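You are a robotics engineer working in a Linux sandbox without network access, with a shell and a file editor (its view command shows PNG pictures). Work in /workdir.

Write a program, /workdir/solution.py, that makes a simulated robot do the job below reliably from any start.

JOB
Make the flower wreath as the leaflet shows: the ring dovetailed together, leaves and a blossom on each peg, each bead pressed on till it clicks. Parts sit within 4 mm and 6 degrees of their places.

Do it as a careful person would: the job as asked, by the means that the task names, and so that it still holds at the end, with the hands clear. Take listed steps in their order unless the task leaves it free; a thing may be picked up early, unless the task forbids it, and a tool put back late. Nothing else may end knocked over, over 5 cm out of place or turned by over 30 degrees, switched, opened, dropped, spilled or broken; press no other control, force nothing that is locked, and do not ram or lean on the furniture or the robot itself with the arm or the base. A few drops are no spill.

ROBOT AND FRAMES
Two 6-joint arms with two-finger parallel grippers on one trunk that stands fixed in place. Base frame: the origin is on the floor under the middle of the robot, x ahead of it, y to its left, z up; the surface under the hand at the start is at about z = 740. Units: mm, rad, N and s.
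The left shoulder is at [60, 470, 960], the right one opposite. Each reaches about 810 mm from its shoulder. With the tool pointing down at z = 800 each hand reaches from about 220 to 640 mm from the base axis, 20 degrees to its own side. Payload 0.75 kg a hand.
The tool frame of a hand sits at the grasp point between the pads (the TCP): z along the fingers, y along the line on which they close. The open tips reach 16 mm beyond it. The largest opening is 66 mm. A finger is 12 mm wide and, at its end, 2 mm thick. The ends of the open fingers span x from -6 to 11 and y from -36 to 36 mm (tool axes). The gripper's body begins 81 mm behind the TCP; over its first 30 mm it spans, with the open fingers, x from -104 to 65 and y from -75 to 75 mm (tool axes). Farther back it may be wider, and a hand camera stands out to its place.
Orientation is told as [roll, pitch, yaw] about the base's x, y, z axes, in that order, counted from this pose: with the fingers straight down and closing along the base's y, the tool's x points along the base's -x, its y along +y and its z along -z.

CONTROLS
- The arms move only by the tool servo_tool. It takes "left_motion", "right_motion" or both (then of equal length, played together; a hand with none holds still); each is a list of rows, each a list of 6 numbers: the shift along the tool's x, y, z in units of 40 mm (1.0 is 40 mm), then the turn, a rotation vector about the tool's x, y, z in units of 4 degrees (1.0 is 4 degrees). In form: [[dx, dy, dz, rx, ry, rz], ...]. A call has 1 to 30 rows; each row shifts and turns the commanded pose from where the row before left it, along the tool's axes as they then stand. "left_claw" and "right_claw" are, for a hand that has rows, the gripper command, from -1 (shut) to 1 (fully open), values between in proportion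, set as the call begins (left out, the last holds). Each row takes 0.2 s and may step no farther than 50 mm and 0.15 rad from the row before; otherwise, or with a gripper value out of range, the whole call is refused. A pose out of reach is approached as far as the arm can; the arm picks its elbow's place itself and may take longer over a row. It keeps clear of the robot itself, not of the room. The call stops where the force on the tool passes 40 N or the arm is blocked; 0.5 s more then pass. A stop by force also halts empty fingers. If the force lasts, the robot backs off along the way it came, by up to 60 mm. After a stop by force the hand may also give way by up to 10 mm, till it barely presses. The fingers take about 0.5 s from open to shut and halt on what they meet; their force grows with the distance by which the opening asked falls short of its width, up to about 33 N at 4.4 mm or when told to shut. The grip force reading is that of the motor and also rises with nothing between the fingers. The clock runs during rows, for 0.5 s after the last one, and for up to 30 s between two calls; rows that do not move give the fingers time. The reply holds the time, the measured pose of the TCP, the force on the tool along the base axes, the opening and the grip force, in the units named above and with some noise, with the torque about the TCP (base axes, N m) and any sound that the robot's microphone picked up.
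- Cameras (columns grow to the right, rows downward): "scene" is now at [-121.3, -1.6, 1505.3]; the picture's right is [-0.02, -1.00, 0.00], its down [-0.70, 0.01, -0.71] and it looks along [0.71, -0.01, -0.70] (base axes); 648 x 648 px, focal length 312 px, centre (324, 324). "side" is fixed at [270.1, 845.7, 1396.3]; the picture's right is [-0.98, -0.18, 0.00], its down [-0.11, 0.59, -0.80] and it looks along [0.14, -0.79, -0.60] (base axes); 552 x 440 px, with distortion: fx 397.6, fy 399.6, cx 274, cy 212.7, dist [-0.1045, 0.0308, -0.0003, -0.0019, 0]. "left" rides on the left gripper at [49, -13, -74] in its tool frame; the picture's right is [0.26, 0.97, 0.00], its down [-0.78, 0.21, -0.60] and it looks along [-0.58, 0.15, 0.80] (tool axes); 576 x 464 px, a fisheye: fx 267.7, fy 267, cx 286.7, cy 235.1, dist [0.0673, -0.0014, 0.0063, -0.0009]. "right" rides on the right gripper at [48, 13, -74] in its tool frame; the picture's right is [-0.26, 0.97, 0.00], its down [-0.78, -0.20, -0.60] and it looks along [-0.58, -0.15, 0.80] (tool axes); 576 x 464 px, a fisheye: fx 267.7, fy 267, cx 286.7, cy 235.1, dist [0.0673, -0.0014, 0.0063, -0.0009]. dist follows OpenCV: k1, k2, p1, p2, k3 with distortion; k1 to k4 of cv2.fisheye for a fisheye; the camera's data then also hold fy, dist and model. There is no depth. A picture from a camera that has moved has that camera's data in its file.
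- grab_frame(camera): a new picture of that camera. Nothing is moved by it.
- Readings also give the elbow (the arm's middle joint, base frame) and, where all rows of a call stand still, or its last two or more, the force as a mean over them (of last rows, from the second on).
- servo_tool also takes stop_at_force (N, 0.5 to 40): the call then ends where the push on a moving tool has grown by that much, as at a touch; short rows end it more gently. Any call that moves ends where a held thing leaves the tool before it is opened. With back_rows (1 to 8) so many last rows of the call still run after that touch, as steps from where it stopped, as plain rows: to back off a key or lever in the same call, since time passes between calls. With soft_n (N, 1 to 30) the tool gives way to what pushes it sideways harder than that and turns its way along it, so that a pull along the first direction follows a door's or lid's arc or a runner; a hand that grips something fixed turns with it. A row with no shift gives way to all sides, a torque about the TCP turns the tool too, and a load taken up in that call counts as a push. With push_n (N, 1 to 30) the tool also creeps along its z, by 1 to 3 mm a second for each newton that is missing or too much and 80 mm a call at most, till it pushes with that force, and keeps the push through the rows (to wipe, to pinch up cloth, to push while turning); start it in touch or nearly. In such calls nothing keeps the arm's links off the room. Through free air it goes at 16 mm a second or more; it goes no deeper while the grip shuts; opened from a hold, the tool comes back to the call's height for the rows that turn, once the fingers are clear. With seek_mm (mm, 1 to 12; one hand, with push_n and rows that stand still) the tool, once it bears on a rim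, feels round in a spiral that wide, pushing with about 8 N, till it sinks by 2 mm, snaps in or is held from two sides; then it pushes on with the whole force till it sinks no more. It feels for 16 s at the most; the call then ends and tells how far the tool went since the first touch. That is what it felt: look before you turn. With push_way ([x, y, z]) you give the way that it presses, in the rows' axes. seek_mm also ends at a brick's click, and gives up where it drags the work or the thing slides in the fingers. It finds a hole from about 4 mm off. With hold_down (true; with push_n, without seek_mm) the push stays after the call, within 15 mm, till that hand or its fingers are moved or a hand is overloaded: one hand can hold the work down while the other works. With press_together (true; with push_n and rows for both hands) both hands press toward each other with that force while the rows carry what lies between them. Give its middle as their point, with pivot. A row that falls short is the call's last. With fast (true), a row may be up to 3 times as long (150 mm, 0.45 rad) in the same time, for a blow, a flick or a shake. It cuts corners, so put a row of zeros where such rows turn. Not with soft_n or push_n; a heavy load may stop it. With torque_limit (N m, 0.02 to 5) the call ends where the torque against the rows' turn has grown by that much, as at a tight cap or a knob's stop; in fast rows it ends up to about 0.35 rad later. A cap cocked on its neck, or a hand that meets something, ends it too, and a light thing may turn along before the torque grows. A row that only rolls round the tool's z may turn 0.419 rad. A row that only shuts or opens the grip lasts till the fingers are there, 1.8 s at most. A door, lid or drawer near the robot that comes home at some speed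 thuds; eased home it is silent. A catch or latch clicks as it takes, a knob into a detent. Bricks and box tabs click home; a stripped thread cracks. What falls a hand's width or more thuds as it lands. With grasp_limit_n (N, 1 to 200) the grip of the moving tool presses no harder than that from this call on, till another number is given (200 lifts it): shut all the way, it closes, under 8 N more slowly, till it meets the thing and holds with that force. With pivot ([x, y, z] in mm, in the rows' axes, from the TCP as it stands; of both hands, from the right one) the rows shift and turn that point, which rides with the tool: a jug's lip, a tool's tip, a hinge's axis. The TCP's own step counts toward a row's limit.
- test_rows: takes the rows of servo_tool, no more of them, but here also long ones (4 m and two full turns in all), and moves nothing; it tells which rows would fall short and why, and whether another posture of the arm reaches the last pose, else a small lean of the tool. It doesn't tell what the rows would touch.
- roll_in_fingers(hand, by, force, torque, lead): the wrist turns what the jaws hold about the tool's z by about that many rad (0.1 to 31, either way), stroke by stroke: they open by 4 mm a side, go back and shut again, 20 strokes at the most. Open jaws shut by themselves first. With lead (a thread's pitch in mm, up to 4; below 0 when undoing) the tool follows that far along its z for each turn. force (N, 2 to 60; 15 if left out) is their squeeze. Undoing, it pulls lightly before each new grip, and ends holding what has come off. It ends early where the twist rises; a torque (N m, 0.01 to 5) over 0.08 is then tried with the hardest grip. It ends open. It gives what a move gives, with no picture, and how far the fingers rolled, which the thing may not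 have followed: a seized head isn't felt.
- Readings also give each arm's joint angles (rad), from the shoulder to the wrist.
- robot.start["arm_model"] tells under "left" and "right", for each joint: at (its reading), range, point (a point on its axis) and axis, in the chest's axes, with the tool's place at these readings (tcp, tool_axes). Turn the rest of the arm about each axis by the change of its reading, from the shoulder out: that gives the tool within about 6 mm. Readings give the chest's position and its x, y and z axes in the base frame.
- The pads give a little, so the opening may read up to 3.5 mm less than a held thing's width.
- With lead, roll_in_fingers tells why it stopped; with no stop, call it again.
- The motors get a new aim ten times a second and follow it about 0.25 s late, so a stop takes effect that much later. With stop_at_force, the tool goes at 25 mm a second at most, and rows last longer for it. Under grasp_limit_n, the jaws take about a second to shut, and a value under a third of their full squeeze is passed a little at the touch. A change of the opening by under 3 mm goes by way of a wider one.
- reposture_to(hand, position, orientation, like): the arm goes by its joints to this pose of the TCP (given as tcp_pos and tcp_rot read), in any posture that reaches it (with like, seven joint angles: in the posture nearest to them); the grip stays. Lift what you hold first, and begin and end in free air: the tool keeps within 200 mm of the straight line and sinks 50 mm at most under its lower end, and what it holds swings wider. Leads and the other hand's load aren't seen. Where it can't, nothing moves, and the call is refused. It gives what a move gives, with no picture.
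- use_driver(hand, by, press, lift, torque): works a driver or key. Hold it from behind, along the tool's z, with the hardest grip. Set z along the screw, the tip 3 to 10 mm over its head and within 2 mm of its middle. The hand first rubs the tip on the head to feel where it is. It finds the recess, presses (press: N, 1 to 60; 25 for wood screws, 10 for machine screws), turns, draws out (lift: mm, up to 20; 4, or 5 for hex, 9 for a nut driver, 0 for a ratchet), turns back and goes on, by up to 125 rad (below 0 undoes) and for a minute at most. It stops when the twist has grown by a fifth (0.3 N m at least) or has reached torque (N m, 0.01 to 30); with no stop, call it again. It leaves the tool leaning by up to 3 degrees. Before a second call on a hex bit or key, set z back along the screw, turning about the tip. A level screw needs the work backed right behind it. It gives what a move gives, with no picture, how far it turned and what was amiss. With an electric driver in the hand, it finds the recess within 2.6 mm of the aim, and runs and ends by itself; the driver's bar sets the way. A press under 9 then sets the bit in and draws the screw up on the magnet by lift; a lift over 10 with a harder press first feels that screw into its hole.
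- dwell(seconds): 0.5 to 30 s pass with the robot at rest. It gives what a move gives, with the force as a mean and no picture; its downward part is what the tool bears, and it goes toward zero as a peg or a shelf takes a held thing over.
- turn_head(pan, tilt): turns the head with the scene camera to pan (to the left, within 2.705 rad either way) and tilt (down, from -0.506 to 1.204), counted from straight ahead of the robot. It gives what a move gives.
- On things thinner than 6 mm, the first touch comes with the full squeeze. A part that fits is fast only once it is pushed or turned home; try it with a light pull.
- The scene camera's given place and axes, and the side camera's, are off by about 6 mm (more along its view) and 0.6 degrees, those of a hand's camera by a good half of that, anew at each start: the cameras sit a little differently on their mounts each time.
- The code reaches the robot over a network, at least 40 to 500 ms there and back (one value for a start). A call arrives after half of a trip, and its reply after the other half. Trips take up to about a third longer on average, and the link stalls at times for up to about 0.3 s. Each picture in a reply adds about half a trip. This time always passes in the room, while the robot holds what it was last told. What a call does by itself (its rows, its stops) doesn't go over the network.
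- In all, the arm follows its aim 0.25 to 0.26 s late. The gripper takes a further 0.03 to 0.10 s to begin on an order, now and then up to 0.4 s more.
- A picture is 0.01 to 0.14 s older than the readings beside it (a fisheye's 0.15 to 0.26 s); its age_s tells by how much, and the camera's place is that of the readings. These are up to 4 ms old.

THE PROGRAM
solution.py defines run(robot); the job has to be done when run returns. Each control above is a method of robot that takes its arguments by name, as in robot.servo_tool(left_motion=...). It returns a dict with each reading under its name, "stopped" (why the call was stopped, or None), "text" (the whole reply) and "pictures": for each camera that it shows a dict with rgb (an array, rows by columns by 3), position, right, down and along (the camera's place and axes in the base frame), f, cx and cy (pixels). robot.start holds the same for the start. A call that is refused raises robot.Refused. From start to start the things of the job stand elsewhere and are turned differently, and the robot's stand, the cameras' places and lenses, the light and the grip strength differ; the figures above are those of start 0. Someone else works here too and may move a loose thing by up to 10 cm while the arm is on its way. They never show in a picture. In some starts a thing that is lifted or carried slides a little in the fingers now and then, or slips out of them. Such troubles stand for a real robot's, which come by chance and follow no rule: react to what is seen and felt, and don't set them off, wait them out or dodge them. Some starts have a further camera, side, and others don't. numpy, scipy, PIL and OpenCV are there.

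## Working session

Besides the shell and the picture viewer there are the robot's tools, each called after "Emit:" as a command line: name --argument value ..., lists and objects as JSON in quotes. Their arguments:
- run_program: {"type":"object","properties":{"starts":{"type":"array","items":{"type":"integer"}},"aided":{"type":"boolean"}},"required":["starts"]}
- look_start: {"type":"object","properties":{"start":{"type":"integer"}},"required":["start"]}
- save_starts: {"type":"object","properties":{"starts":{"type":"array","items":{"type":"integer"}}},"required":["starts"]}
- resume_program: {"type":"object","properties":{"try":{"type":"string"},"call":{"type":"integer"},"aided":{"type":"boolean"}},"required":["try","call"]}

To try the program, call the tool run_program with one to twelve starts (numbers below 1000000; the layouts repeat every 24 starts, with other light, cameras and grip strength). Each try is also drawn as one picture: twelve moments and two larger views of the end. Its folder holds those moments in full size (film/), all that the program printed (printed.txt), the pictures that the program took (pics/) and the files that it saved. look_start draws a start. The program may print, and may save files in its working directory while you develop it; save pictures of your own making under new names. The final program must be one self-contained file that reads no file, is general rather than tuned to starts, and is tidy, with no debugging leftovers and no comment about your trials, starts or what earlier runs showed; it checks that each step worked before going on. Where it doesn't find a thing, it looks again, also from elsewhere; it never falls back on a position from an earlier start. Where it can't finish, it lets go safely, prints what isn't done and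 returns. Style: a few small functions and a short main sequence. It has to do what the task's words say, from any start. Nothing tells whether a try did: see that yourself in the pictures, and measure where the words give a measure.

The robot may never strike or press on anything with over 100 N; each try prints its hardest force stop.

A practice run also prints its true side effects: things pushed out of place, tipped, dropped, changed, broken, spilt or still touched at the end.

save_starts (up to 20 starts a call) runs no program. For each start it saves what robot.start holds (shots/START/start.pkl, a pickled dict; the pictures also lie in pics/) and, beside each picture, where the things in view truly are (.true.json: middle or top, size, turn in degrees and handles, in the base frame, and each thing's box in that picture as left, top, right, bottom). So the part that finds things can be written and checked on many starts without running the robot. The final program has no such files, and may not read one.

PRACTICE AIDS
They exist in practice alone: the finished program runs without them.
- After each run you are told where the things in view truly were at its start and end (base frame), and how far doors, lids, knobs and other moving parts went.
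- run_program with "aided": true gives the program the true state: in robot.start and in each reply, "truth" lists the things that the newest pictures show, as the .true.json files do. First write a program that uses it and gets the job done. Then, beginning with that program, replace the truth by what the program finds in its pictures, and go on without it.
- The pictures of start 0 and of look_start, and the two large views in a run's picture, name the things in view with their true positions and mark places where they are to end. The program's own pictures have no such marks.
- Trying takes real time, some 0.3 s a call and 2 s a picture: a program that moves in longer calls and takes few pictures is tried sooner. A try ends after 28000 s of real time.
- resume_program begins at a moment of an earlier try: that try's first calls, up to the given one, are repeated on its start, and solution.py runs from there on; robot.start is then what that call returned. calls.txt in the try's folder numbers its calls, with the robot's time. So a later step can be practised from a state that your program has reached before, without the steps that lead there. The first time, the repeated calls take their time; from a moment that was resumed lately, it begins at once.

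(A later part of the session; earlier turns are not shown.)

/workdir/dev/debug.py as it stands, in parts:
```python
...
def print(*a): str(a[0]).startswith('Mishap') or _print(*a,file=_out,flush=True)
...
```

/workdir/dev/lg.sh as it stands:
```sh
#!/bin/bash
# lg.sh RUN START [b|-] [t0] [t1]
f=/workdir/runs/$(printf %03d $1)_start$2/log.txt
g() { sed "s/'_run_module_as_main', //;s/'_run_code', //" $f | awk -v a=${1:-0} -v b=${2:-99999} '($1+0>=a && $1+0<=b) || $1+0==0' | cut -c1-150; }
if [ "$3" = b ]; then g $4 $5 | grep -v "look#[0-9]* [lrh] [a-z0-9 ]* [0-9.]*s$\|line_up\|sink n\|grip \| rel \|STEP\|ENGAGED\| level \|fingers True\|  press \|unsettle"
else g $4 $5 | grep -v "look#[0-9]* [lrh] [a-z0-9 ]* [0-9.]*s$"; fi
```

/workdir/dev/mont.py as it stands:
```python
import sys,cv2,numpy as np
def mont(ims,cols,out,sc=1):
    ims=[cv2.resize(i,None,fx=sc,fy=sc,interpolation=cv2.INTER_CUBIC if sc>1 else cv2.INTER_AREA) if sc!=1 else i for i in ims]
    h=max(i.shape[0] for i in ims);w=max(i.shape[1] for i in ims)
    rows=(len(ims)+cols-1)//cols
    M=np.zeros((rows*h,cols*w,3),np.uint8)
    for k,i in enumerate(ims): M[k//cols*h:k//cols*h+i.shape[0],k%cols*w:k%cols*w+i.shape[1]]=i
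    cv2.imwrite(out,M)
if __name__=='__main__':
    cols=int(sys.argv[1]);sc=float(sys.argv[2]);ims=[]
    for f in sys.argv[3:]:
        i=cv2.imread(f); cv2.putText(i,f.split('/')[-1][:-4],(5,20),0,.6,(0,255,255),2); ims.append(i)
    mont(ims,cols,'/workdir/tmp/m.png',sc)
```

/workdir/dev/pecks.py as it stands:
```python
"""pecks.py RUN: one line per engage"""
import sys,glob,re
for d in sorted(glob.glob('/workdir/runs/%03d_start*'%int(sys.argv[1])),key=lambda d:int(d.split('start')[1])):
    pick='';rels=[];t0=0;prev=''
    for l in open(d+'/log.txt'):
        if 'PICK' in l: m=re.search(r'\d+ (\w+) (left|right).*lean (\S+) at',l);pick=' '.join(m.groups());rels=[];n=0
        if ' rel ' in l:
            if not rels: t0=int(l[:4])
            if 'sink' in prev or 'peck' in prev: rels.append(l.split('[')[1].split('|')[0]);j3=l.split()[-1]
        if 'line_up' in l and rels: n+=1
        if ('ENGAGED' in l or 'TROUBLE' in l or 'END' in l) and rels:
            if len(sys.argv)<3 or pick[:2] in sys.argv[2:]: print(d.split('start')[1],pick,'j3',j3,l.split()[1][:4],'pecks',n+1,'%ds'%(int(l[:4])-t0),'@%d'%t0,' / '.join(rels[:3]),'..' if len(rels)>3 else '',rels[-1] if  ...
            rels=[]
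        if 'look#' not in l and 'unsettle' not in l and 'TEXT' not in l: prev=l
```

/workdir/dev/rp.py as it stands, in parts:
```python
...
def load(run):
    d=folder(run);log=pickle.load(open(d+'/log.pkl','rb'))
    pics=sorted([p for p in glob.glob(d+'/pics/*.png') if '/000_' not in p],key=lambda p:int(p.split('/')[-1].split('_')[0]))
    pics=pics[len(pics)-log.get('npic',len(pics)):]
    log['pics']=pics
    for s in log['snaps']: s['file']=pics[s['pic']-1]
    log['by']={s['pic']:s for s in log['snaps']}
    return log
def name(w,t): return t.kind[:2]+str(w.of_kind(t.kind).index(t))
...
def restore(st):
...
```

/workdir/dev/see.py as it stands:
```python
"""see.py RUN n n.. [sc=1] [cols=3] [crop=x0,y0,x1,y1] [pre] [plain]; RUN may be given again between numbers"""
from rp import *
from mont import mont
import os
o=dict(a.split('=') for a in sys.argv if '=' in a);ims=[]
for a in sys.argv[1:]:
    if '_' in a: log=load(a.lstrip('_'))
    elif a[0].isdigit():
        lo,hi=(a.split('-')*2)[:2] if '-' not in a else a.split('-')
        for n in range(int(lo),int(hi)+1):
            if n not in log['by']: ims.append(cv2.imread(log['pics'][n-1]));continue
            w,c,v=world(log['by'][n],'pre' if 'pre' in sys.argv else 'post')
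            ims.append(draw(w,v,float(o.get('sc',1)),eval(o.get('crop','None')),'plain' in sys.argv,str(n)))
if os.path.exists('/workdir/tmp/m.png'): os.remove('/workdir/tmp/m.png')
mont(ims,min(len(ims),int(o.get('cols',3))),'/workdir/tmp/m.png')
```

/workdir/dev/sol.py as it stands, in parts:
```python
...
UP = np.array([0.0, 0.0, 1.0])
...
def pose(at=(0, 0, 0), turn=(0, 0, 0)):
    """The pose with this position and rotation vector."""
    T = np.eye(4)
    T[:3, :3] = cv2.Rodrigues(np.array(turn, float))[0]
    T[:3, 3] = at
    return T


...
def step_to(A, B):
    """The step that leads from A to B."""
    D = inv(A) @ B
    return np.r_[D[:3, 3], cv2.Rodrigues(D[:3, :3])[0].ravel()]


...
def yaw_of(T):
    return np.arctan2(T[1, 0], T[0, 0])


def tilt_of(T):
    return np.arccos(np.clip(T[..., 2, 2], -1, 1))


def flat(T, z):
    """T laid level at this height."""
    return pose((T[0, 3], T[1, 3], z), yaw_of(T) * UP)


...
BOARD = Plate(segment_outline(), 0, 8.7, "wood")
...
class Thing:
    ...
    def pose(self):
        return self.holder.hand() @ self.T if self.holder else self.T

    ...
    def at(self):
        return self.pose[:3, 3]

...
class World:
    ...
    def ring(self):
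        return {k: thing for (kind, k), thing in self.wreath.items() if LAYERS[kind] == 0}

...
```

View /workdir/tmp/m.png

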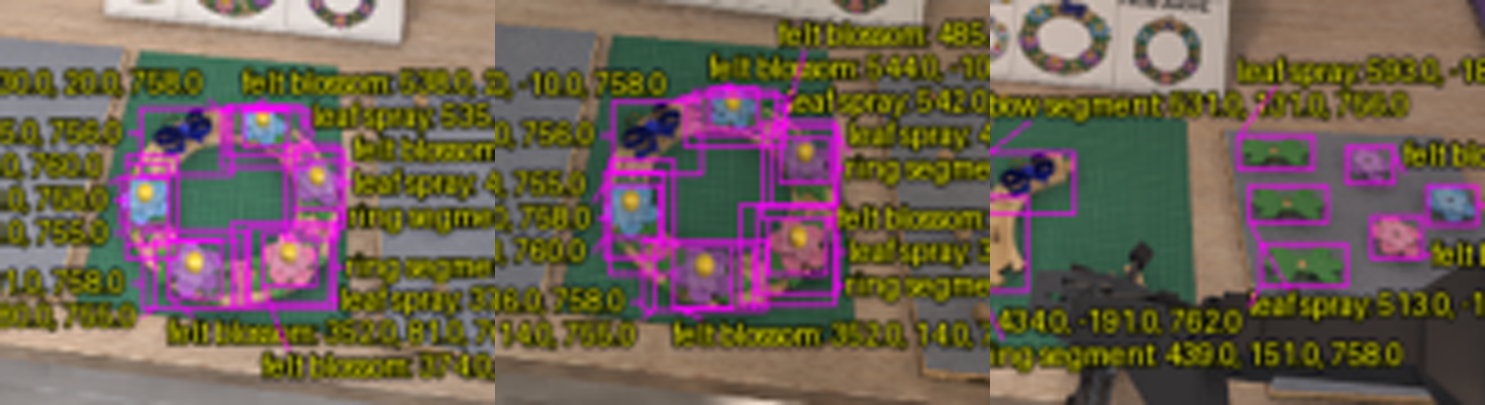

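```bash
cd /workdir && python3 dev/pecks.py 20 le bl pu pi be | awk '{k=substr($2,1,2); if(k=="pu"||k=="pi")k="bl"; n[k" "$7" "$9]++} END{for(x in n)print x,n[x]}' | sort; python3 dev/pecks.py 20 le bl pu pi be | awk '$9>2' | cut -c1-140; bash dev/lg.sh 20 2 - 690 745 | cut -c1-130
```

```text
be ENGA 1 26
bl ENGA 1 27
bl ENGA 2 3
bl ENGA 3 1
bl ENGA 5 1
le END 1 1
le ENGA 1 46
le ENGA 2 1
le ENGA 3 3
le ENGA 4 2
le ENGA 5 1
le ENGA 6 1
le ENGA 7 1
le TROU 10 4
le TROU 5 1
le TROU 7 1
le TROU 8 1
le TROU 9 2
0 le0 right 21 j3 1.54 TROU pecks 8 51s @1393 -6.4 -3.0 20.8 / -3.3 -0.9 20.6 / -2.5 0.2 20.0 .. -0.3 -0.0 19.3
0 le0 right -11 j3 1.00 ENGA pecks 7 47s @1504 -2.5 -1.2 20.3 / -0.5 -1.0 19.1 / -0.2 0.7 18.9 .. -2.3 -1.2 16.2
0 le0 right 18 j3 1.01 ENGA pecks 3 16s @1604 -0.3 -0.1 19.0 / 0.6 -0.0 18.6 / -0.1 -0.5 18.1 .. 1.5 -0.2 16.3
0 le0 right -18 j3 0.98 ENGA pecks 4 28s @1662 1.6 0.1 20.1 / 0.5 -0.1 17.9 / 0.3 0.1 18.0 .. 1.3 0.3 16.3
0 le0 right -18 j3 0.95 ENGA pecks 3 15s @1735 2.6 0.7 19.0 / 0.7 -0.5 18.7 / 0.5 -0.7 17.4 .. 1.3 -0.3 16.2
2 le2 right 21 j3 0.64 TROU pecks 7 57s @730 3.7 -0.2 19.7 / 0.3 -0.5 18.9 / -0.8 -0.1 19.4 .. 0.9 0.5 18.4
2 le3 right 30 j3 0.64 TROU pecks 9 64s @836 1.9 -0.7 20.7 / -0.3 -0.4 19.0 / -0.1 -0.8 19.7 .. 1.4 -1.6 18.8
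2 le2 right 30 j3 0.80 TROU pecks 9 74s @968 -3.3 1.8 19.8 / -2.4 0.7 19.8 / 0.0 0.3 19.9 .. -5.2 6.4 15.7
2 le4 left -10 j3 1.55 TROU pecks 10 73s @1094 -1.6 -0.8 20.5 / 0.2 -0.4 19.6 / -0.3 -0.3 19.3 .. -0.6 -0.1 19.3
2 le4 left 0 j3 1.56 ENGA pecks 6 48s @1217 -0.5 1.5 18.0 / 0.1 1.7 17.7 / 0.4 0.6 17.9 .. 1.0 -0.1 15.3
7 le3 right 21 j3 1.51 TROU pecks 10 75s @879 -0.9 0.4 21.1 / 0.2 -1.0 20.7 / -0.7 -0.9 20.3 .. 2.3 0.0 18.6
7 le3 right 27 j3 1.64 ENGA pecks 4 33s @1062 -0.3 -2.1 19.6 / -0.4 -1.5 18.8 / -2.5 -0.2 17.7 .. 1.8 -2.7 15.8
7 le4 right -6 j3 1.63 ENGA pecks 5 34s @1162 -0.6 3.2 21.8 / -2.2 1.9 20.2 / -1.4 0.2 18.7 .. -2.7 -0.7 14.6
7 le4 right -2 j3 1.22 ENGA pecks 3 15s @1353 -1.0 -1.0 19.1 / -1.8 0.7 18.3 / -0.3 0.4 16.1  
7 le4 right 9 j3 0.30 TROU pecks 5 46s @1428 0.2 1.0 18.9 / -2.6 0.2 17.4 / -2.7 0.8 17.5 .. 32.1 13.3 151.9
7 le4 right 0 j3 0.91 TROU pecks 10 83s @1531 -0.1 1.1 18.9 / -0.4 0.9 17.6 / -5.0 0.0 18.4 .. 0.6 1.6 18.5
7 le2 right 0 j3 1.15 TROU pecks 10 86s @1672 3.8 1.1 21.2 / 1.1 0.5 20.7 / 4.0 0.4 20.2 .. -1.5 1.5 19.4
9 bl0 right 30 j3 1.06 ENGA pecks 5 39s @845 -1.0 0.7 14.9 / -0.7 0.6 14.7 / -1.1 0.6 15.5 .. 0.8 -0.7 12.2
9 pu1 right 11 j3 1.34 ENGA pecks 3 16s @963 7.2 -3.9 16.9 / -1.3 -2.2 15.6 / -1.1 -0.9 11.7  
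   0 fingers False [4.2 -0.3 -5.6|0.0 0.1 -0.1]
   0 fingers False [1.8 -2.0 -6.0|0.0 0.1 0.2]
 711  line_up n 2 off 0.74 0.3 [0. 0.]
 714  sink n 2 off 1.61 -0.2
 715  grip 0.0 -> 42.8
 723   unsettle se4 2
 723   unsettle se2 2
 727  line_up n 2 off 1.03 0.1 [0. 0.]
 730  sink n 2 off 1.85 3.2
 730    rel [3.7 -0.2 19.7|-0.4 -4.3 -0.8] j3 1.09
 732   unsettle se4 2
 732    rel [4.5 1.2 22.7|-0.5 -4.5 -2.3] j3 1.09
 737  line_up n 4 off 0.82 -1.3 [ 0.1 -0.7]
 740  sink n 2 off 1.08 1.5
 740    rel [0.3 -0.5 18.9|0.2 -8.4 0.8] j3 1.08
 742    rel [-0.5 -0.1 23.4|0.4 -8.4 1.4] j3 1.08
 742  line_up n 0 off 0.17 1.4 [0. 0.]
timeError: time cap
```

```bash
cd /workdir && grep -E "^ 7[1-8][0-9] +(look|rel)" runs/020_start2/log.txt | cut -c1-100 | head -32
```

```text
 720  look#81 r bo0 le0 le1 le2 le4 ma0 se0 se1 se2 se3 se4 0.2s
 723  look#82 r bo0 le0 le2 ma0 se1 se2 se3 se4 0.2s
 730  look#83 r bo0 le2 ma0 se1 se2 se3 0.2s
 730    rel [3.7 -0.2 19.7|-0.4 -4.3 -0.8] j3 1.09
 732  look#84 r bo0 le2 ma0 se1 se2 se3 se4 0.2s
 732    rel [4.5 1.2 22.7|-0.5 -4.5 -2.3] j3 1.09
 740  look#85 r bo0 le2 ma0 se1 se2 se3 0.2s
 740    rel [0.3 -0.5 18.9|0.2 -8.4 0.8] j3 1.08
 742  look#86 r bo0 le2 ma0 se1 se2 se3 se4 0.2s
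 742    rel [-0.5 -0.1 23.4|0.4 -8.4 1.4] j3 1.08
 746  look#87 r bo0 le2 ma0 se1 se2 se3 0.1s
 746    rel [-0.8 -0.1 19.4|-0.1 -6.5 1.3] j3 1.02
 748  look#88 r bo0 le1 le2 ma0 se1 se2 se3 0.2s
 748    rel [-0.3 -0.2 23.8|-0.1 -6.6 1.2] j3 1.01
 754  look#89 r bo0 le1 le2 ma0 se1 se2 se3 0.2s
 754    rel [3.1 -1.9 19.9|-0.1 -6.2 -0.2] j3 0.95
 756  look#90 r bo0 le1 le2 ma0 se1 se2 se3 0.2s
 756    rel [3.6 -1.9 24.1|-0.0 -6.2 0.0] j3 0.94
 761  look#91 r bo0 le1 le2 ma0 se1 se2 se3 0.2s
 761    rel [1.8 0.3 19.4|-0.2 -6.8 -0.5] j3 0.94
 763  look#92 r bo0 le1 le2 ma0 se1 se2 se3 0.2s
 763    rel [1.6 0.7 25.0|-0.1 -6.6 -0.4] j3 0.93
 768  look#93 r bo0 le1 le2 ma0 se1 se2 se3 0.1s
 768    rel [2.0 -1.7 19.7|-0.4 -5.6 -1.0] j3 0.88
 770  look#94 r bo0 le1 le2 ma0 se1 se2 se3 0.1s
 770    rel [2.2 -2.2 26.3|-0.3 -5.8 -1.0] j3 0.86
 781  look#95 r le1 le2 ma0 se1 se2 se3 0.2s
 781    rel [-0.7 1.1 18.1|0.2 -10.3 0.7] j3 0.84
 785  look#96 r bo0 le1 le2 ma0 se1 se2 se3 0.1s
 785    rel [0.9 0.5 18.4|-0.0 -10.0 -0.5] j3 0.64
 787  look#97 r bo0 le1 le2 ma0 se1 se2 se3 0.1s
 787    rel [1.1 0.3 25.3|-0.2 -10.8 -0.6] j3 0.64
```

```bash
cd /workdir && python3 dev/see.py 20_2 82-87 cols=3 sc=2.2 crop=170,90,410,300
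```

```text
(no output)
```

View /workdir/tmp/m.png

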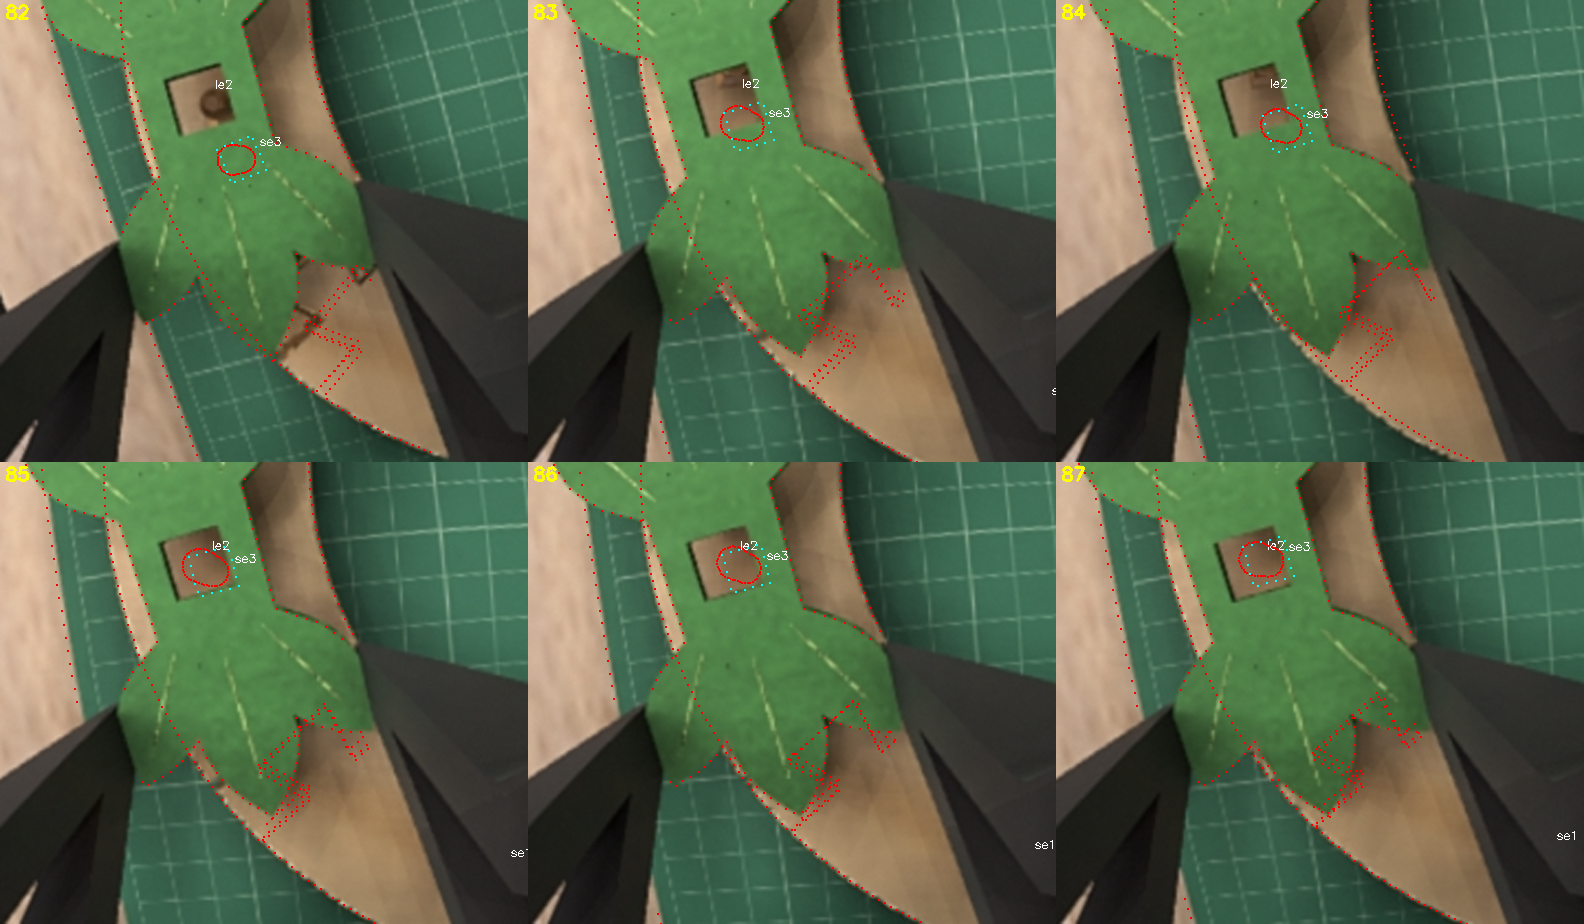

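```bash
cd /workdir && cat > dev/err.py <<'E'
"""err.py RUN n0 n1: ring estimate less truth, tangential mm per segment (* = seen); first: common shift"""
from rp import *
log=load(sys.argv[1]);n0,n1=map(int,sys.argv[2:4]);step=int(sys.argv[4]) if len(sys.argv)>4 else 1
def truths(s):
    out=[]
    for t in s['truth'] or []:
        if 'segment' in t['name']:
            k=[v for a,v in t.items() if 'turn' in a][0];c=t.get('middle',t.get('centre'))
            out.append(pose(c,radians(k+90)*UP))
    return out
for n in range(n0,n1+1,step):
    if n not in log['by']: continue
    s=log['by'][n];w=restore(s['post']);tr=truths(s);row=[]
    for k,t in sorted(w.ring().items()):
        box=BOARD.outline;mid=(box.min(0)+box.max(0))/2
        T=min([x@pose((-mid[0],-mid[1],0)) for x in tr],key=lambda x:norm(x[:2,3]-t.at[:2]),default=None)
        if T is None or norm(T[:2,3]-t.at[:2])>40: row.append('%d:%16s'%(k,''));continue
        d=step_to(flat(T,743),t.T);row.append('%d%s%4.1f %5.1f %4.1f y%4.1f t%3.1f'%(k,'*' if name(w,t) in s['seen'] else ':',d[0],d[1],d[2],np.degrees(d[5]),np.degrees(tilt_of(t.T))))
    print(n,s['cam'][0],' | '.join(row))
E
python3 - <<'E'
import pickle
l=pickle.load(open('/workdir/runs/020_start2/log.pkl','rb'));print(l['snaps'][60]['truth'][:1])
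E
python3 dev/err.py 20_2 56 84 2; grep -E "STEP|unsettle" runs/020_start2/log.txt | sed -n 5,22p | tr '\n' ';'
```

```text
[{'name': 'bow segment', 'centre': [548.0, 95.0, 756.0], 'size': [120.0, 70.0, 26.0], 'yaw': -91.0, 'tilt': 0, 'foot_top_z': [743.0, 769.0]}]
 460 STEP segment 3; 506 STEP segment 2; 587 STEP leaf 1; 632 STEP leaf 2; 687 STEP leaf 3; 723   unsettle se4 2; 723   unsettle se2 2; 732   unsettle se4 2; 811   unsettle se3 2; 934   unsettle se1 2; 934   unsettle se3 2; 961   unsettle se4 2;1064   unsettle se4 2;1070   unsettle se4 2;1072   unsettle se3 2;1174   unsettle se3 2;1193   unsettle se2 2;1196   unsettle se1 2;Traceback (most recent call last):
  File "/workdir/dev/err.py", line 13, in <module>
    s=log['by'][n];w=restore(s['post']);tr=truths(s);row=[]
                                           ~~~~~~^^^
  File "/workdir/dev/err.py", line 8, in truths
    k=[v for a,v in t.items() if 'turn' in a][0];c=t.get('middle',t.get('centre'))
      ~~~~~~~~~~~~~~~~~~~~~~~~~~~~~~~~~~~~~~~^^^
IndexError: list index out of range
```

```bash
cd /workdir && sed -i "s/k=\[v for a,v in t.items() if 'turn' in a\]\[0\]/k=t['yaw']/" dev/err.py && python3 dev/err.py 20_2 56 84 2; sed -n '/^def find_edges/,/^def bead_misfits/p' src/c_vision.py
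```

```text
56 l 0*-4.8   2.6  0.1 y 0.5 t0.3 | 1* 4.6  -1.9 -0.1 y 0.4 t0.1 | 3*-3.0  -1.5  0.0 y-0.4 t0.0 | 4:-2.4   3.2 -0.2 y 0.9 t0.0 | 5* 0.8   5.0 -0.1 y 0.9 t0.1
58 l 0*-5.2   2.3  0.1 y 0.4 t0.3 | 1* 3.9  -0.9 -0.1 y 0.2 t0.1 | 3*-2.6  -1.7  0.1 y 0.8 t0.0 | 4:-2.2   2.9 -0.1 y 0.9 t0.0 | 5* 0.8   4.9 -0.1 y 1.1 t0.1
60 l 0*-4.8   1.4  0.1 y 0.0 t0.4 | 1* 3.7  -1.8  0.0 y 0.0 t0.1 | 3*-2.7  -1.5  0.1 y 0.5 t0.0 | 4:-1.9   3.2 -0.1 y 0.7 t0.0 | 5* 1.6   4.9 -0.2 y 1.1 t0.2
62 l 0*-4.4   1.7  0.0 y 0.7 t0.4 | 1* 4.1  -1.2  0.1 y 0.4 t0.1 | 3*-2.8  -2.1  0.2 y 0.3 t0.1 | 4:-2.4   2.9 -0.1 y-0.4 t0.0 | 5* 2.0   4.6 -0.2 y 0.9 t0.2
64 l 0*-5.6   0.9  0.0 y 0.4 t0.4 | 1* 3.7  -1.6  0.1 y 0.2 t0.2 | 3*-2.5  -2.5  0.2 y-0.1 t0.1 | 4:-2.2   2.3 -0.2 y-0.7 t0.0 | 5* 2.1   4.0 -0.3 y 0.6 t0.3
66 l 0*-5.0   1.6  0.0 y 0.4 t0.4 | 1* 3.9  -1.2  0.1 y 0.8 t0.2 | 3*-1.7  -0.9  0.1 y 0.8 t0.1 | 4*-2.6   2.7 -0.1 y 0.2 t0.0 | 5* 2.1   4.0 -0.3 y 0.3 t0.2
68 l 0:-5.0   1.7  0.0 y 0.4 t0.4 | 1: 3.9  -1.2  0.1 y 0.9 t0.2 | 2: 1.1  -3.2 -0.0 y 0.1 t0.0 | 3:-1.7  -0.9  0.1 y 0.8 t0.1 | 4:-2.6   2.7 -0.1 y 0.2 t0.0 | 5: 2.1   4.0 -0.3 y 0.3 t0.2
70 l 0:-5.6   0.1  0.0 y 0.2 t0.4 | 1* 2.6  -1.6  0.1 y 0.5 t0.2 | 2* 0.4  -2.5 -0.2 y-0.1 t0.1 | 3:-1.2  -0.2  0.1 y 0.4 t0.1 | 4*-0.6   2.8 -0.1 y 0.5 t0.0 | 5* 2.7   2.4 -0.3 y 0.1 t0.2
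72 l 0*-5.6  -0.0  0.0 y 0.4 t0.4 | 1* 2.4  -1.5  0.1 y 0.5 t0.2 | 2* 0.4  -2.4 -0.3 y-0.0 t0.1 | 3*-1.4  -0.3  0.1 y 0.0 t0.2 | 4*-0.3   2.9 -0.0 y 0.6 t0.1 | 5* 2.5   2.3 -0.3 y 0.3 t0.2
74 l 0:-5.1   1.2 -0.1 y 0.5 t0.4 | 1: 3.8  -1.5 -0.0 y 0.5 t0.2 | 2: 1.2  -3.6 -0.5 y-0.1 t0.1 | 3:-2.3  -2.1  0.1 y-0.1 t0.2 | 4*-2.4   2.3 -0.1 y 0.2 t0.1 | 5* 1.1   3.9 -0.3 y 0.1 t0.3
76 l 0*-3.8   0.4 -0.0 y 0.6 t0.4 | 1* 3.5  -2.8  0.0 y 0.7 t0.1 | 2*-0.3  -4.0 -0.2 y-0.0 t0.1 | 3*-3.0  -0.3 -0.0 y 0.4 t0.2 | 4:-1.9   3.8  0.1 y 0.1 t0.1 | 5* 2.9   4.2 -0.1 y 0.0 t0.3
78 l 0*-3.9   0.4 -0.1 y 0.2 t0.4 | 1* 3.3  -2.7  0.1 y 0.6 t0.1 | 2*-1.7  -3.7 -0.1 y 0.4 t0.0 | 3*-3.4   0.1 -0.0 y 0.2 t0.2 | 4:-1.0   3.6  0.1 y-0.0 t0.1 | 5* 3.5   4.5 -0.1 y-0.1 t0.3
80 r 0:-3.6   0.0 -0.1 y 0.2 t0.4 | 1: 3.2  -3.2  0.0 y 0.6 t0.1 | 2:-2.1  -3.8 -0.1 y 0.4 t0.0 | 3:-3.7   0.4 -0.0 y 0.2 t0.2 | 4*-0.8   4.4 -0.0 y-0.2 t0.1 | 5* 4.3   4.7 -0.2 y-0.2 t0.3
82 r 0*-4.1  12.7 -0.1 y 7.3 t0.4 | 1: 3.3   8.8  0.0 y 7.7 t0.1 | 2*-1.9   7.7 -0.3 y 7.4 t0.7 | 3*-4.4  11.5  0.1 y 7.2 t0.2 | 4*-1.6  15.5 -0.0 y 7.1 t0.2 | 5* 2.8  16.9 -0.1 y 6.9 t0.3
84 r 0*-3.6  17.3 -0.1 y 9.7 t0.4 | 1: 4.5  11.9  0.0 y 9.8 t0.1 | 2*-0.5   8.3 -0.9 y10.3 t1.7 | 3*-6.3  14.4  0.1 y 9.7 t0.1 | 4*-3.6  18.8  0.0 y 8.5 t0.2 | 5* 1.7  22.6  0.1 y 9.1 t0.6
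def find_edges(view, solid, T, others, reach):
    """Seeks the solid's edges up to reach pixels from where they should show.

    others are (solid, pose) pairs that may hide it. Gives for each edge point that should show:
    the point, its normal, the pixel found, its weight (0 if none) and whether it must be found.
    """
    eye = view.T[:3, 3]
    points, normals, faint, side = solid.edges(lambda p: view.pixels(p, T), apply(inv(T), eye))
    places = view.pixels(points, T)
    if not len(points):
        return points, normals, places, side, faint
    visible = view.shows(places + 3 * normals) & view.shows(places - 3 * normals)
    if type(solid) is Plate:
        visible &= solid.crossings(points, apply(inv(T), eye))[0] > -0.4
    for other, where in others:
        before, anywhere = other.crossings(apply(inv(where) @ T, points), apply(inv(where), eye))
        visible &= before > 0.8
        if other.hue == solid.hue or {other.hue, solid.hue} == {"wood", "peg"}:
            faint |= anywhere < 1.5
    points, normals, faint, side, places = (a[visible] for a in (points, normals, faint, side, places))
    if not len(points):
        return points, normals, places, side, faint
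    run = np.arange(-reach - 2, reach + 2.1, 0.5)
    rgb = sample(view.rgb, places[:, None] + normals[:, None] * run[:, None])
    match, run = view.likeness(rgb, solid.hue), run[4:-4]
    light = rgb ** GAMMA
    change, contrast = rgb[:, 2:-6] - rgb[:, 6:-2], norm(light[:, 2:-6] - light[:, 6:-2], axis=-1)
    right_way = np.where(faint[:, None], (change.sum(-1) > 0) | (solid.hue == "peg"),
                         np.clip(5 * (match[:, :-8] - match[:, 8:]), 0, 1))
    near = abs(run) <= np.where((side > 3.5) & (reach < 6), side / 2, reach)[:, None]
    score = norm(change, axis=-1) * np.clip(2 * match[:, :-8] - 0.5, 0, 1) * right_way * near
    rows, peak = np.arange(len(points)), score.argmax(1)
    for _ in range(3):
        peak = peak.clip(1, len(run) - 2)
        a, b, c = (contrast[rows, peak + k] for k in (-1, 0, 1))
        offset = run[peak] + 0.25 * (c - a) / np.maximum(2 * b - a - c, abs(c - a) + 1e-6)
        peak += np.argmax([a, b, c], 0) - 1
    found = (score.max(1) > 8) & (b >= a) & (b >= c)
    weight = found * np.where(faint, 0.05 if solid.hue == "peg" else 0.3, 1) / (1 + (side * (side <= 3.5)) ** 2)
    return points, normals, places + normals * offset[:, None], weight, ~faint


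class Fit:
    """The pose near T in which the solids best match the picture's edges.

    prior is T's covariance and guess a better pose to begin with. share is the part of the
    outline that was found again; (weight, pull) is the measurement in information form.
    """

    def __init__(self, view, solids, T, prior, others=(), guess=None):
        self.step = np.zeros(6) if guess is None else step_to(T, guess)
        scale, size = view.focal[0] / norm(T[:3, 3] - view.T[:3, 3]), abs(solids[0].outline).max()
        doubt = 3 * scale * np.sqrt(prior[0, 0] + prior[1, 1] + prior[5, 5] * size ** 2 / 2)
        first = min(doubt, max(8, size / 8) * scale) if guess is None else min(7, max(3, size / 16) * scale)
        for reach in [r for r in (16, 11, 7, 5) if r <= first] + [3, 2]:
            now = stepped(T, self.step)
            edges = [find_edges(view, s, now, [(o, now) for o in solids if o is not s] + list(others), reach)
                     for s in solids if s.hue]
            points, normals, found, trust, needed = (np.concatenate(column) for column in zip(*edges))
            self.hits = self.share = self.merit = 0
            if (trust > 0).sum() < 8:
                return
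            for _ in range(3):
                miss = self.improve(view, T, prior, points, normals, found, trust, reach)
        self.T = stepped(T, self.step)
        hit = (trust > 0) & (abs(miss) < 1.1)
        self.hits, self.share = int(hit.sum()), (hit & needed).sum() / max(needed.sum(), 1)
        self.merit = self.hits * self.share

    def improve(self, view, T, prior, points, normals, found, trust, reach):
        """One robust Gauss-Newton step. Gives each edge's miss in pixels."""
        nudges = np.vstack([np.zeros(3), 0.01 * np.eye(3)])[:, None]
        misses = ((view.pixels(points + nudges, stepped(T, self.step)) - found) * normals).sum(-1)
        miss, slope = misses[0], (misses[1:] - misses[0]).T / 0.01
        J = np.c_[slope, np.cross(points, slope)]
        trust = trust / (1 + (4 * miss / reach) ** 2)
        trust = trust / ((0.15 * reach) ** 2 * max(1, trust.sum() / 25))
        self.weight = (J.T * trust) @ J
        self.pull = self.weight @ self.step - J.T @ (trust * miss)
        self.step = solve(self.weight + inv(prior), self.pull)
        return miss


def best_fit(view, solids, T, prior, others, guesses, thorough):
    """The best fit from any guess. With thorough, a segment that fits poorly is also tried slid and tipped."""
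    fit = max((Fit(view, solids, T, prior, others, guess) for guess in guesses), key=lambda fit: fit.merit)
    for _ in range(2):
        if not (thorough and solids[0] is BOARD and 0.3 < fit.share < 0.8):
            break
        away = pose(5 * unit((fit.T - view.T)[:3, 3] * (1, 1, 0)))
        guesses = [shift @ fit.T @ change for shift in (pose(), away)
                   for change in (pose(), round_ring(0.09), round_ring(-0.09), about("y", 0.2), about("y", -0.2))]
        fit = max([fit] + [Fit(view, solids, T, prior, others, guess) for guess in guesses], key=lambda fit: fit.merit)
    return fit


def bead_misfits(view, at):
```

```bash
cd /workdir && sed -n '1,/^SETS/p' src/b_parts.py
```

```text
# ------------------------------------------------------------------ shapes of the parts

class Plate:
    """A flat outline (counter-clockwise) between two heights. With no hue it only hides others."""

    def __init__(self, outline, low, high, hue=None):
        self.outline, self.low, self.high, self.hue = np.array(outline, float), low, high, hue
        sides = np.roll(self.outline, -1, 0) - self.outline
        corner, share = along_loop(self.outline, int(min(norm(sides, axis=1).sum() / 1.7, 400)))
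        self.rim = self.outline[corner] + sides[corner] * share
        self.ways = at_height(unit(sides[corner]), 0)
        self.cell = max(0.25, np.ptp(self.outline) / 600)
        self.origin = self.outline.min(0) - 12
        filled = np.zeros(((np.ptp(self.outline, axis=0) + 24) / self.cell).astype(int)[::-1], np.uint8)
        cv2.fillPoly(filled, [np.int32((self.outline - self.origin) / self.cell * 16)], 1, shift=4)
        self.field = self.cell * (cv2.distanceTransform(1 - filled, cv2.DIST_L2, 5)
                                  - cv2.distanceTransform(filled, cv2.DIST_L2, 5))

    def beside(self, points):
        """How far the points lie outside the outline (12 mm at most)."""
        return np.minimum(sample(self.field, (points[..., :2] - self.origin) / self.cell, 12), 12)

    def crossings(self, points, eye):
        """For the sight lines to the points: how far they miss the solid before the points, and at all."""
        way = unit(eye - points)
        run = (np.linspace(self.low, self.high, 5)[:, None] - points[:, 2]) / (way[:, 2] + 1e-9)
        miss = self.beside(points + run[..., None] * way)
        return np.where(run > 1.2, miss, 12).min(0), miss.min(0)

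    def edges(self, pixels, eye):
        """Edge points, their normals in the picture, which are creases, and the side's width in pixels."""
        count = len(self.rim)
        points = np.vstack([at_height(self.rim, self.high), at_height(self.rim, self.low)])
        ways = np.tile(self.ways, (2, 1))
        places = pixels(points)
        normals = unit(pixels(points + 0.1 * ways) - places)[:, ::-1] * (-1, 1)
        facing = (eye - points)[:, 0] * ways[:, 1] > (eye - points)[:, 1] * ways[:, 0]
        side = facing * np.tile(abs(((places[:count] - places[count:]) * normals[:count]).sum(1)), 2)
        upper = np.arange(2 * count) < count
        keep = upper | (side > 3.5)
        return points[keep], normals[keep], (upper & (side > 1.5))[keep], side[keep]


class Lump(Plate):
    """The convex hull of some points."""

    def __init__(self, points, hue):
        self.points = np.array(points, float)
        hull = cv2.convexHull(np.float32(self.points[:, :2]))[:, 0]
        super().__init__(hull, self.points[:, 2].min(), self.points[:, 2].max(), hue)

    def edges(self, pixels, eye, count=48):
        places = pixels(self.points)
        hull = cv2.convexHull(np.float32(places), returnPoints=False)[:, 0]
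        corner, share = along_loop(places[hull], count)
        a, b = hull[corner], hull[(corner + 1) % len(hull)]
        normals = unit(places[b] - places[a])[:, ::-1] * (1, -1)
        return self.points[a] * (1 - share) + self.points[b] * share, normals, np.zeros(count, bool), np.zeros(count)


def lathe(profile):
    return np.vstack([at_height(polar(r, np.arange(32) * pi / 16), z) for r, z in profile])


def oblong(x, y):
    return np.array([(x, y), (-x, y), (-x, -y), (x, -y)]) / 2


def disc(radius, at=(0, 0)):
    return polar(radius, np.arange(16) * pi / 8) + at


def segment_outline():
    """A sixth of the ring about its peg, x outward: the socket lies at +y, the tab at -y."""
    def end(sign, corners):
        return apply(about("z", sign * pi / 6), at_height(np.array(corners) + (RING, 0), 0))[:, :2]
    socket = end(1, [(6.6, -0.3), (10.1, -12.6), (-10.1, -12.6), (-6.6, -0.3)])
    tab = end(-1, [(-5.9, 0.3), (-9.5, -12), (9.5, -12), (5.9, 0.3)])
    outer, inner = (polar(r, np.linspace(-1, 1, 21) * (pi / 6 - 0.3 / r)) for r in (RING + 21, RING - 21))
    return np.vstack([outer, socket, inner[::-1], tab]) - (RING, 0)


def leaf_outline():
    quarter = np.array([(47, 0), (42.9, 3.6), (38, 6.7), (33.1, 8.4), (29.1, 8.8), (31.8, 12.2), (33.8, 16.6),
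                        (35.2, 21.2), (30, 22.1), (24.8, 22.3), (19.5, 20.7), (14.7, 16.8), (10.3, 10.2)])
    half = np.vstack([quarter, (quarter * (-1, 1))[:0:-1]])
    return np.vstack([half, -half]) * 1.005


def petal_outline(tip, long, wide, turn):
    """Five ellipses with these half axes, reaching out to the radius tip."""
    angle = radians(np.linspace(-36, 36, 15)[:-1])
    middle = tip - long
    a, b = (np.cos(angle) / long) ** 2 + (np.sin(angle) / wide) ** 2, middle * np.cos(angle) / long ** 2
    radius = (b + np.sqrt(b * b - a * ((middle / long) ** 2 - 1))) / a
    return np.vstack([polar(radius, angle + turn + k * 2 * pi / 5) for k in range(5)])


RING = 95
TABLE, MAT, PEG_TOP = 740, 743, 30
BLOSSOM_ORDER = ("blue", "purple", "pink", "purple", "blue")
BOARD = Plate(segment_outline(), 0, 8.7, "wood")
RIBBON = Plate([(15, 28), (10, 34), (-9, 34), (-13, 27), (-13, -27), (-9, -34), (10, -34), (15, -28)], 9, 26)
BEAD = Lump(lathe([(7.3, -7), (7.75, -4.4), (8, -1.9), (8, 0.8), (7.6, 3.1), (6.8, 4.7), (5.6, 5.8), (3.8, 6.5),
                   (0.5, 6.9)]), "yellow")
SHAPES = {
    "mat": [Plate(oblong(340, 270), 2.5, 3, "mat")],
    "tray": [Plate(oblong(334, 294), 9.9, 10, "felt"), Plate(oblong(340, 300), 0, 9.5)],
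    "foot": [Plate(oblong(40, 420), 0, 0, "felt")],
    "leaflet": [Plate(oblong(300, 430), 0, 2)],
    "bow": [BOARD, RIBBON, Plate(oblong(16, 20) + (30, 0), 3, 6)],
    "segment": [BOARD, Lump(lathe([(2.9, 14), (2.9, 28.1), (1.8, 30)]), "peg"), Plate(oblong(8, 8), 9, 14)],
    "leaf": [Plate(leaf_outline(), 0, 4, "green")],
    "bead": [BEAD],
    **{hue: [Plate(petal_outline(28, 13.6, 10.9, 0), 0, 3, hue),
             Plate(petal_outline(19.15, 9.1, 7.3, pi / 5), 3, 6, hue)] for hue in set(BLOSSOM_ORDER)},
}
SETS = {"bow": 1, "segment": 5, "leaf": 5, "blue": 2, "purple": 2, "pink": 1, "bead": 5}
```

```bash
cd /workdir && cat > dev/yawerr.py <<'E'
"""yawerr.py RUN: pictures at which the mean yaw error of the ring, or its true pose, changes"""
from rp import *
runs=sys.argv[1:] if '_' in sys.argv[1] else ['%s_%s'%(sys.argv[1],d.split('start')[1]) for d in sorted(glob.glob('/workdir/runs/%03d_start*'%int(sys.argv[1])),key=lambda d:int(d.split('start')[1]))]
for r in runs:
    log=load(r);last=None;out=[]
    for s in log['snaps']:
        b=[t for t in s['truth'] or [] if t['name']=='bow segment']
        if not b or ('bow',0) not in s['post']['extra']['wreath']: continue
        T=[t[1] for t in s['post']['things'] if t[0]=='bow'][0]
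        e=(np.degrees(yaw_of(T))-b[0]['yaw']-90+180)%360-180;now=np.r_[e,b[0]['yaw'],b[0]['centre'][:2]]
        if last is None or (abs(now-last)>(1.8,3.5,6,6)).any():
            out.append('#%d%s n%d err%.1f true(%d %d y%d)'%(s['pic'],s['cam'][0],len(s['post']['extra']['wreath']),e,*now[2:],now[1]));last=now
    print(r,'; '.join(out[:12]))
E
python3 dev/yawerr.py 20; python3 dev/see.py 20_2 81 82 pre
```

```text
20_0 #24r n1 err0.9 true(546 -87 y-91); #98l n5 err0.3 true(552 -87 y-87); #105l n5 err-1.8 true(553 -87 y-87); #125l n5 err0.8 true(555 -89 y-87); #168l n5 err3.2 true(558 -91 y-85); #170l n5 err5.5 true(558 -91 y-85); #171l n5 err3.5 true(558 -91 y-85); #187l n5 err5.5 true(560 -91 y-83); #199l n5 err3.1 true(562 -90 y-81); #204l n6 err1.2 true(562 -90 y-81); #211r n7 err6.6 true(563 -90 y-81); #212r n7 err9.3 true(563 -90 y-81)
20_1 #26l n1 err-0.6 true(522 114 y-49)
20_2 #24l n1 err0.3 true(545 98 y-90); #82r n8 err7.3 true(549 93 y-91); #84r n8 err9.7 true(549 93 y-91); #87r n8 err7.7 true(549 93 y-91); #134r n8 err10.0 true(549 94 y-92); #139r n8 err11.8 true(549 94 y-92); #145l n8 err14.0 true(550 94 y-93); #149l n8 err12.1 true(550 94 y-93); #176l n8 err14.2 true(550 93 y-93); #185l n8 err16.7 true(551 93 y-93); #187l n8 err19.8 true(551 93 y-93); #190l n8 err22.3 true(553 94 y-93)
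20_3 #24l n1 err-0.8 true(511 78 y-40); #63l n5 err1.5 true(512 80 y-39); #68l n6 err-0.4 true(512 80 y-38); #136l n17 err-6.6 true(511 80 y-37); #139l n17 err-1.0 true(511 80 y-37)
20_4 #24l n1 err0.7 true(492 -34 y-90); #64l n4 err-1.1 true(494 -32 y-88); #67l n4 err1.0 true(494 -33 y-88); #83l n5 err0.6 true(498 -40 y-88); #112l n5 err-2.3 true(496 -38 y-87); #113l n5 err-0.4 true(496 -38 y-87)
20_5 #20l n1 err0.4 true(526 115 y-51); #35r n2 err-4.8 true(529 114 y-51); #64r n2 err-4.5 true(530 122 y-48); #91r n2 err-4.3 true(531 129 y-47); #111l n2 err-1.3 true(531 131 y-46); #115l n2 err0.9 true(531 131 y-46); #117l n2 err-1.6 true(531 131 y-46); #121r n2 err0.2 true(531 131 y-46)
20_6 
20_7 #20l n1 err-0.3 true(542 -103 y-100); #40r n3 err1.7 true(542 -103 y-101); #41r n3 err3.5 true(542 -103 y-101); #42r n3 err0.6 true(542 -103 y-101); #77l n5 err-1.2 true(543 -103 y-100); #81l n5 err0.6 true(544 -103 y-101); #107r n9 err7.8 true(544 -104 y-101); #121r n9 err13.8 true(545 -103 y-101); #150r n9 err15.7 true(547 -101 y-101); #152r n9 err18.3 true(547 -101 y-101); #153r n9 err14.4 true(547 -101 y-101); #158r n9 err16.3 true(547 -101 y-101)
20_8 #20l n1 err-0.1 true(510 -128 y-170); #48r n4 err-1.9 true(510 -128 y-170); #52r n4 err0.5 true(510 -128 y-170)
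20_9 #24l n1 err0.1 true(497 90 y-30); #56l n5 err3.4 true(496 91 y-29); #58l n5 err0.4 true(496 91 y-29); #91r n10 err-4.6 true(497 91 y-29); #96r n11 err2.0 true(496 92 y-30); #108l n12 err0.1 true(496 93 y-30); #109r n12 err-9.1 true(496 93 y-30); #111r n12 err1.3 true(496 93 y-30); #119r n13 err-1.1 true(496 93 y-30); #126r n10 err-42.9 true(378 45 y13); #138r n10 err-38.9 true(391 39 y9); #176r n7 err-41.9 true(391 44 y12)
20_10 #20l n1 err-0.0 true(493 -84 y-150)
20_11 #25l n1 err0.0 true(529 50 y-60); #45r n3 err-3.2 true(530 50 y-61); #46r n3 err-0.5 true(530 50 y-61)
```

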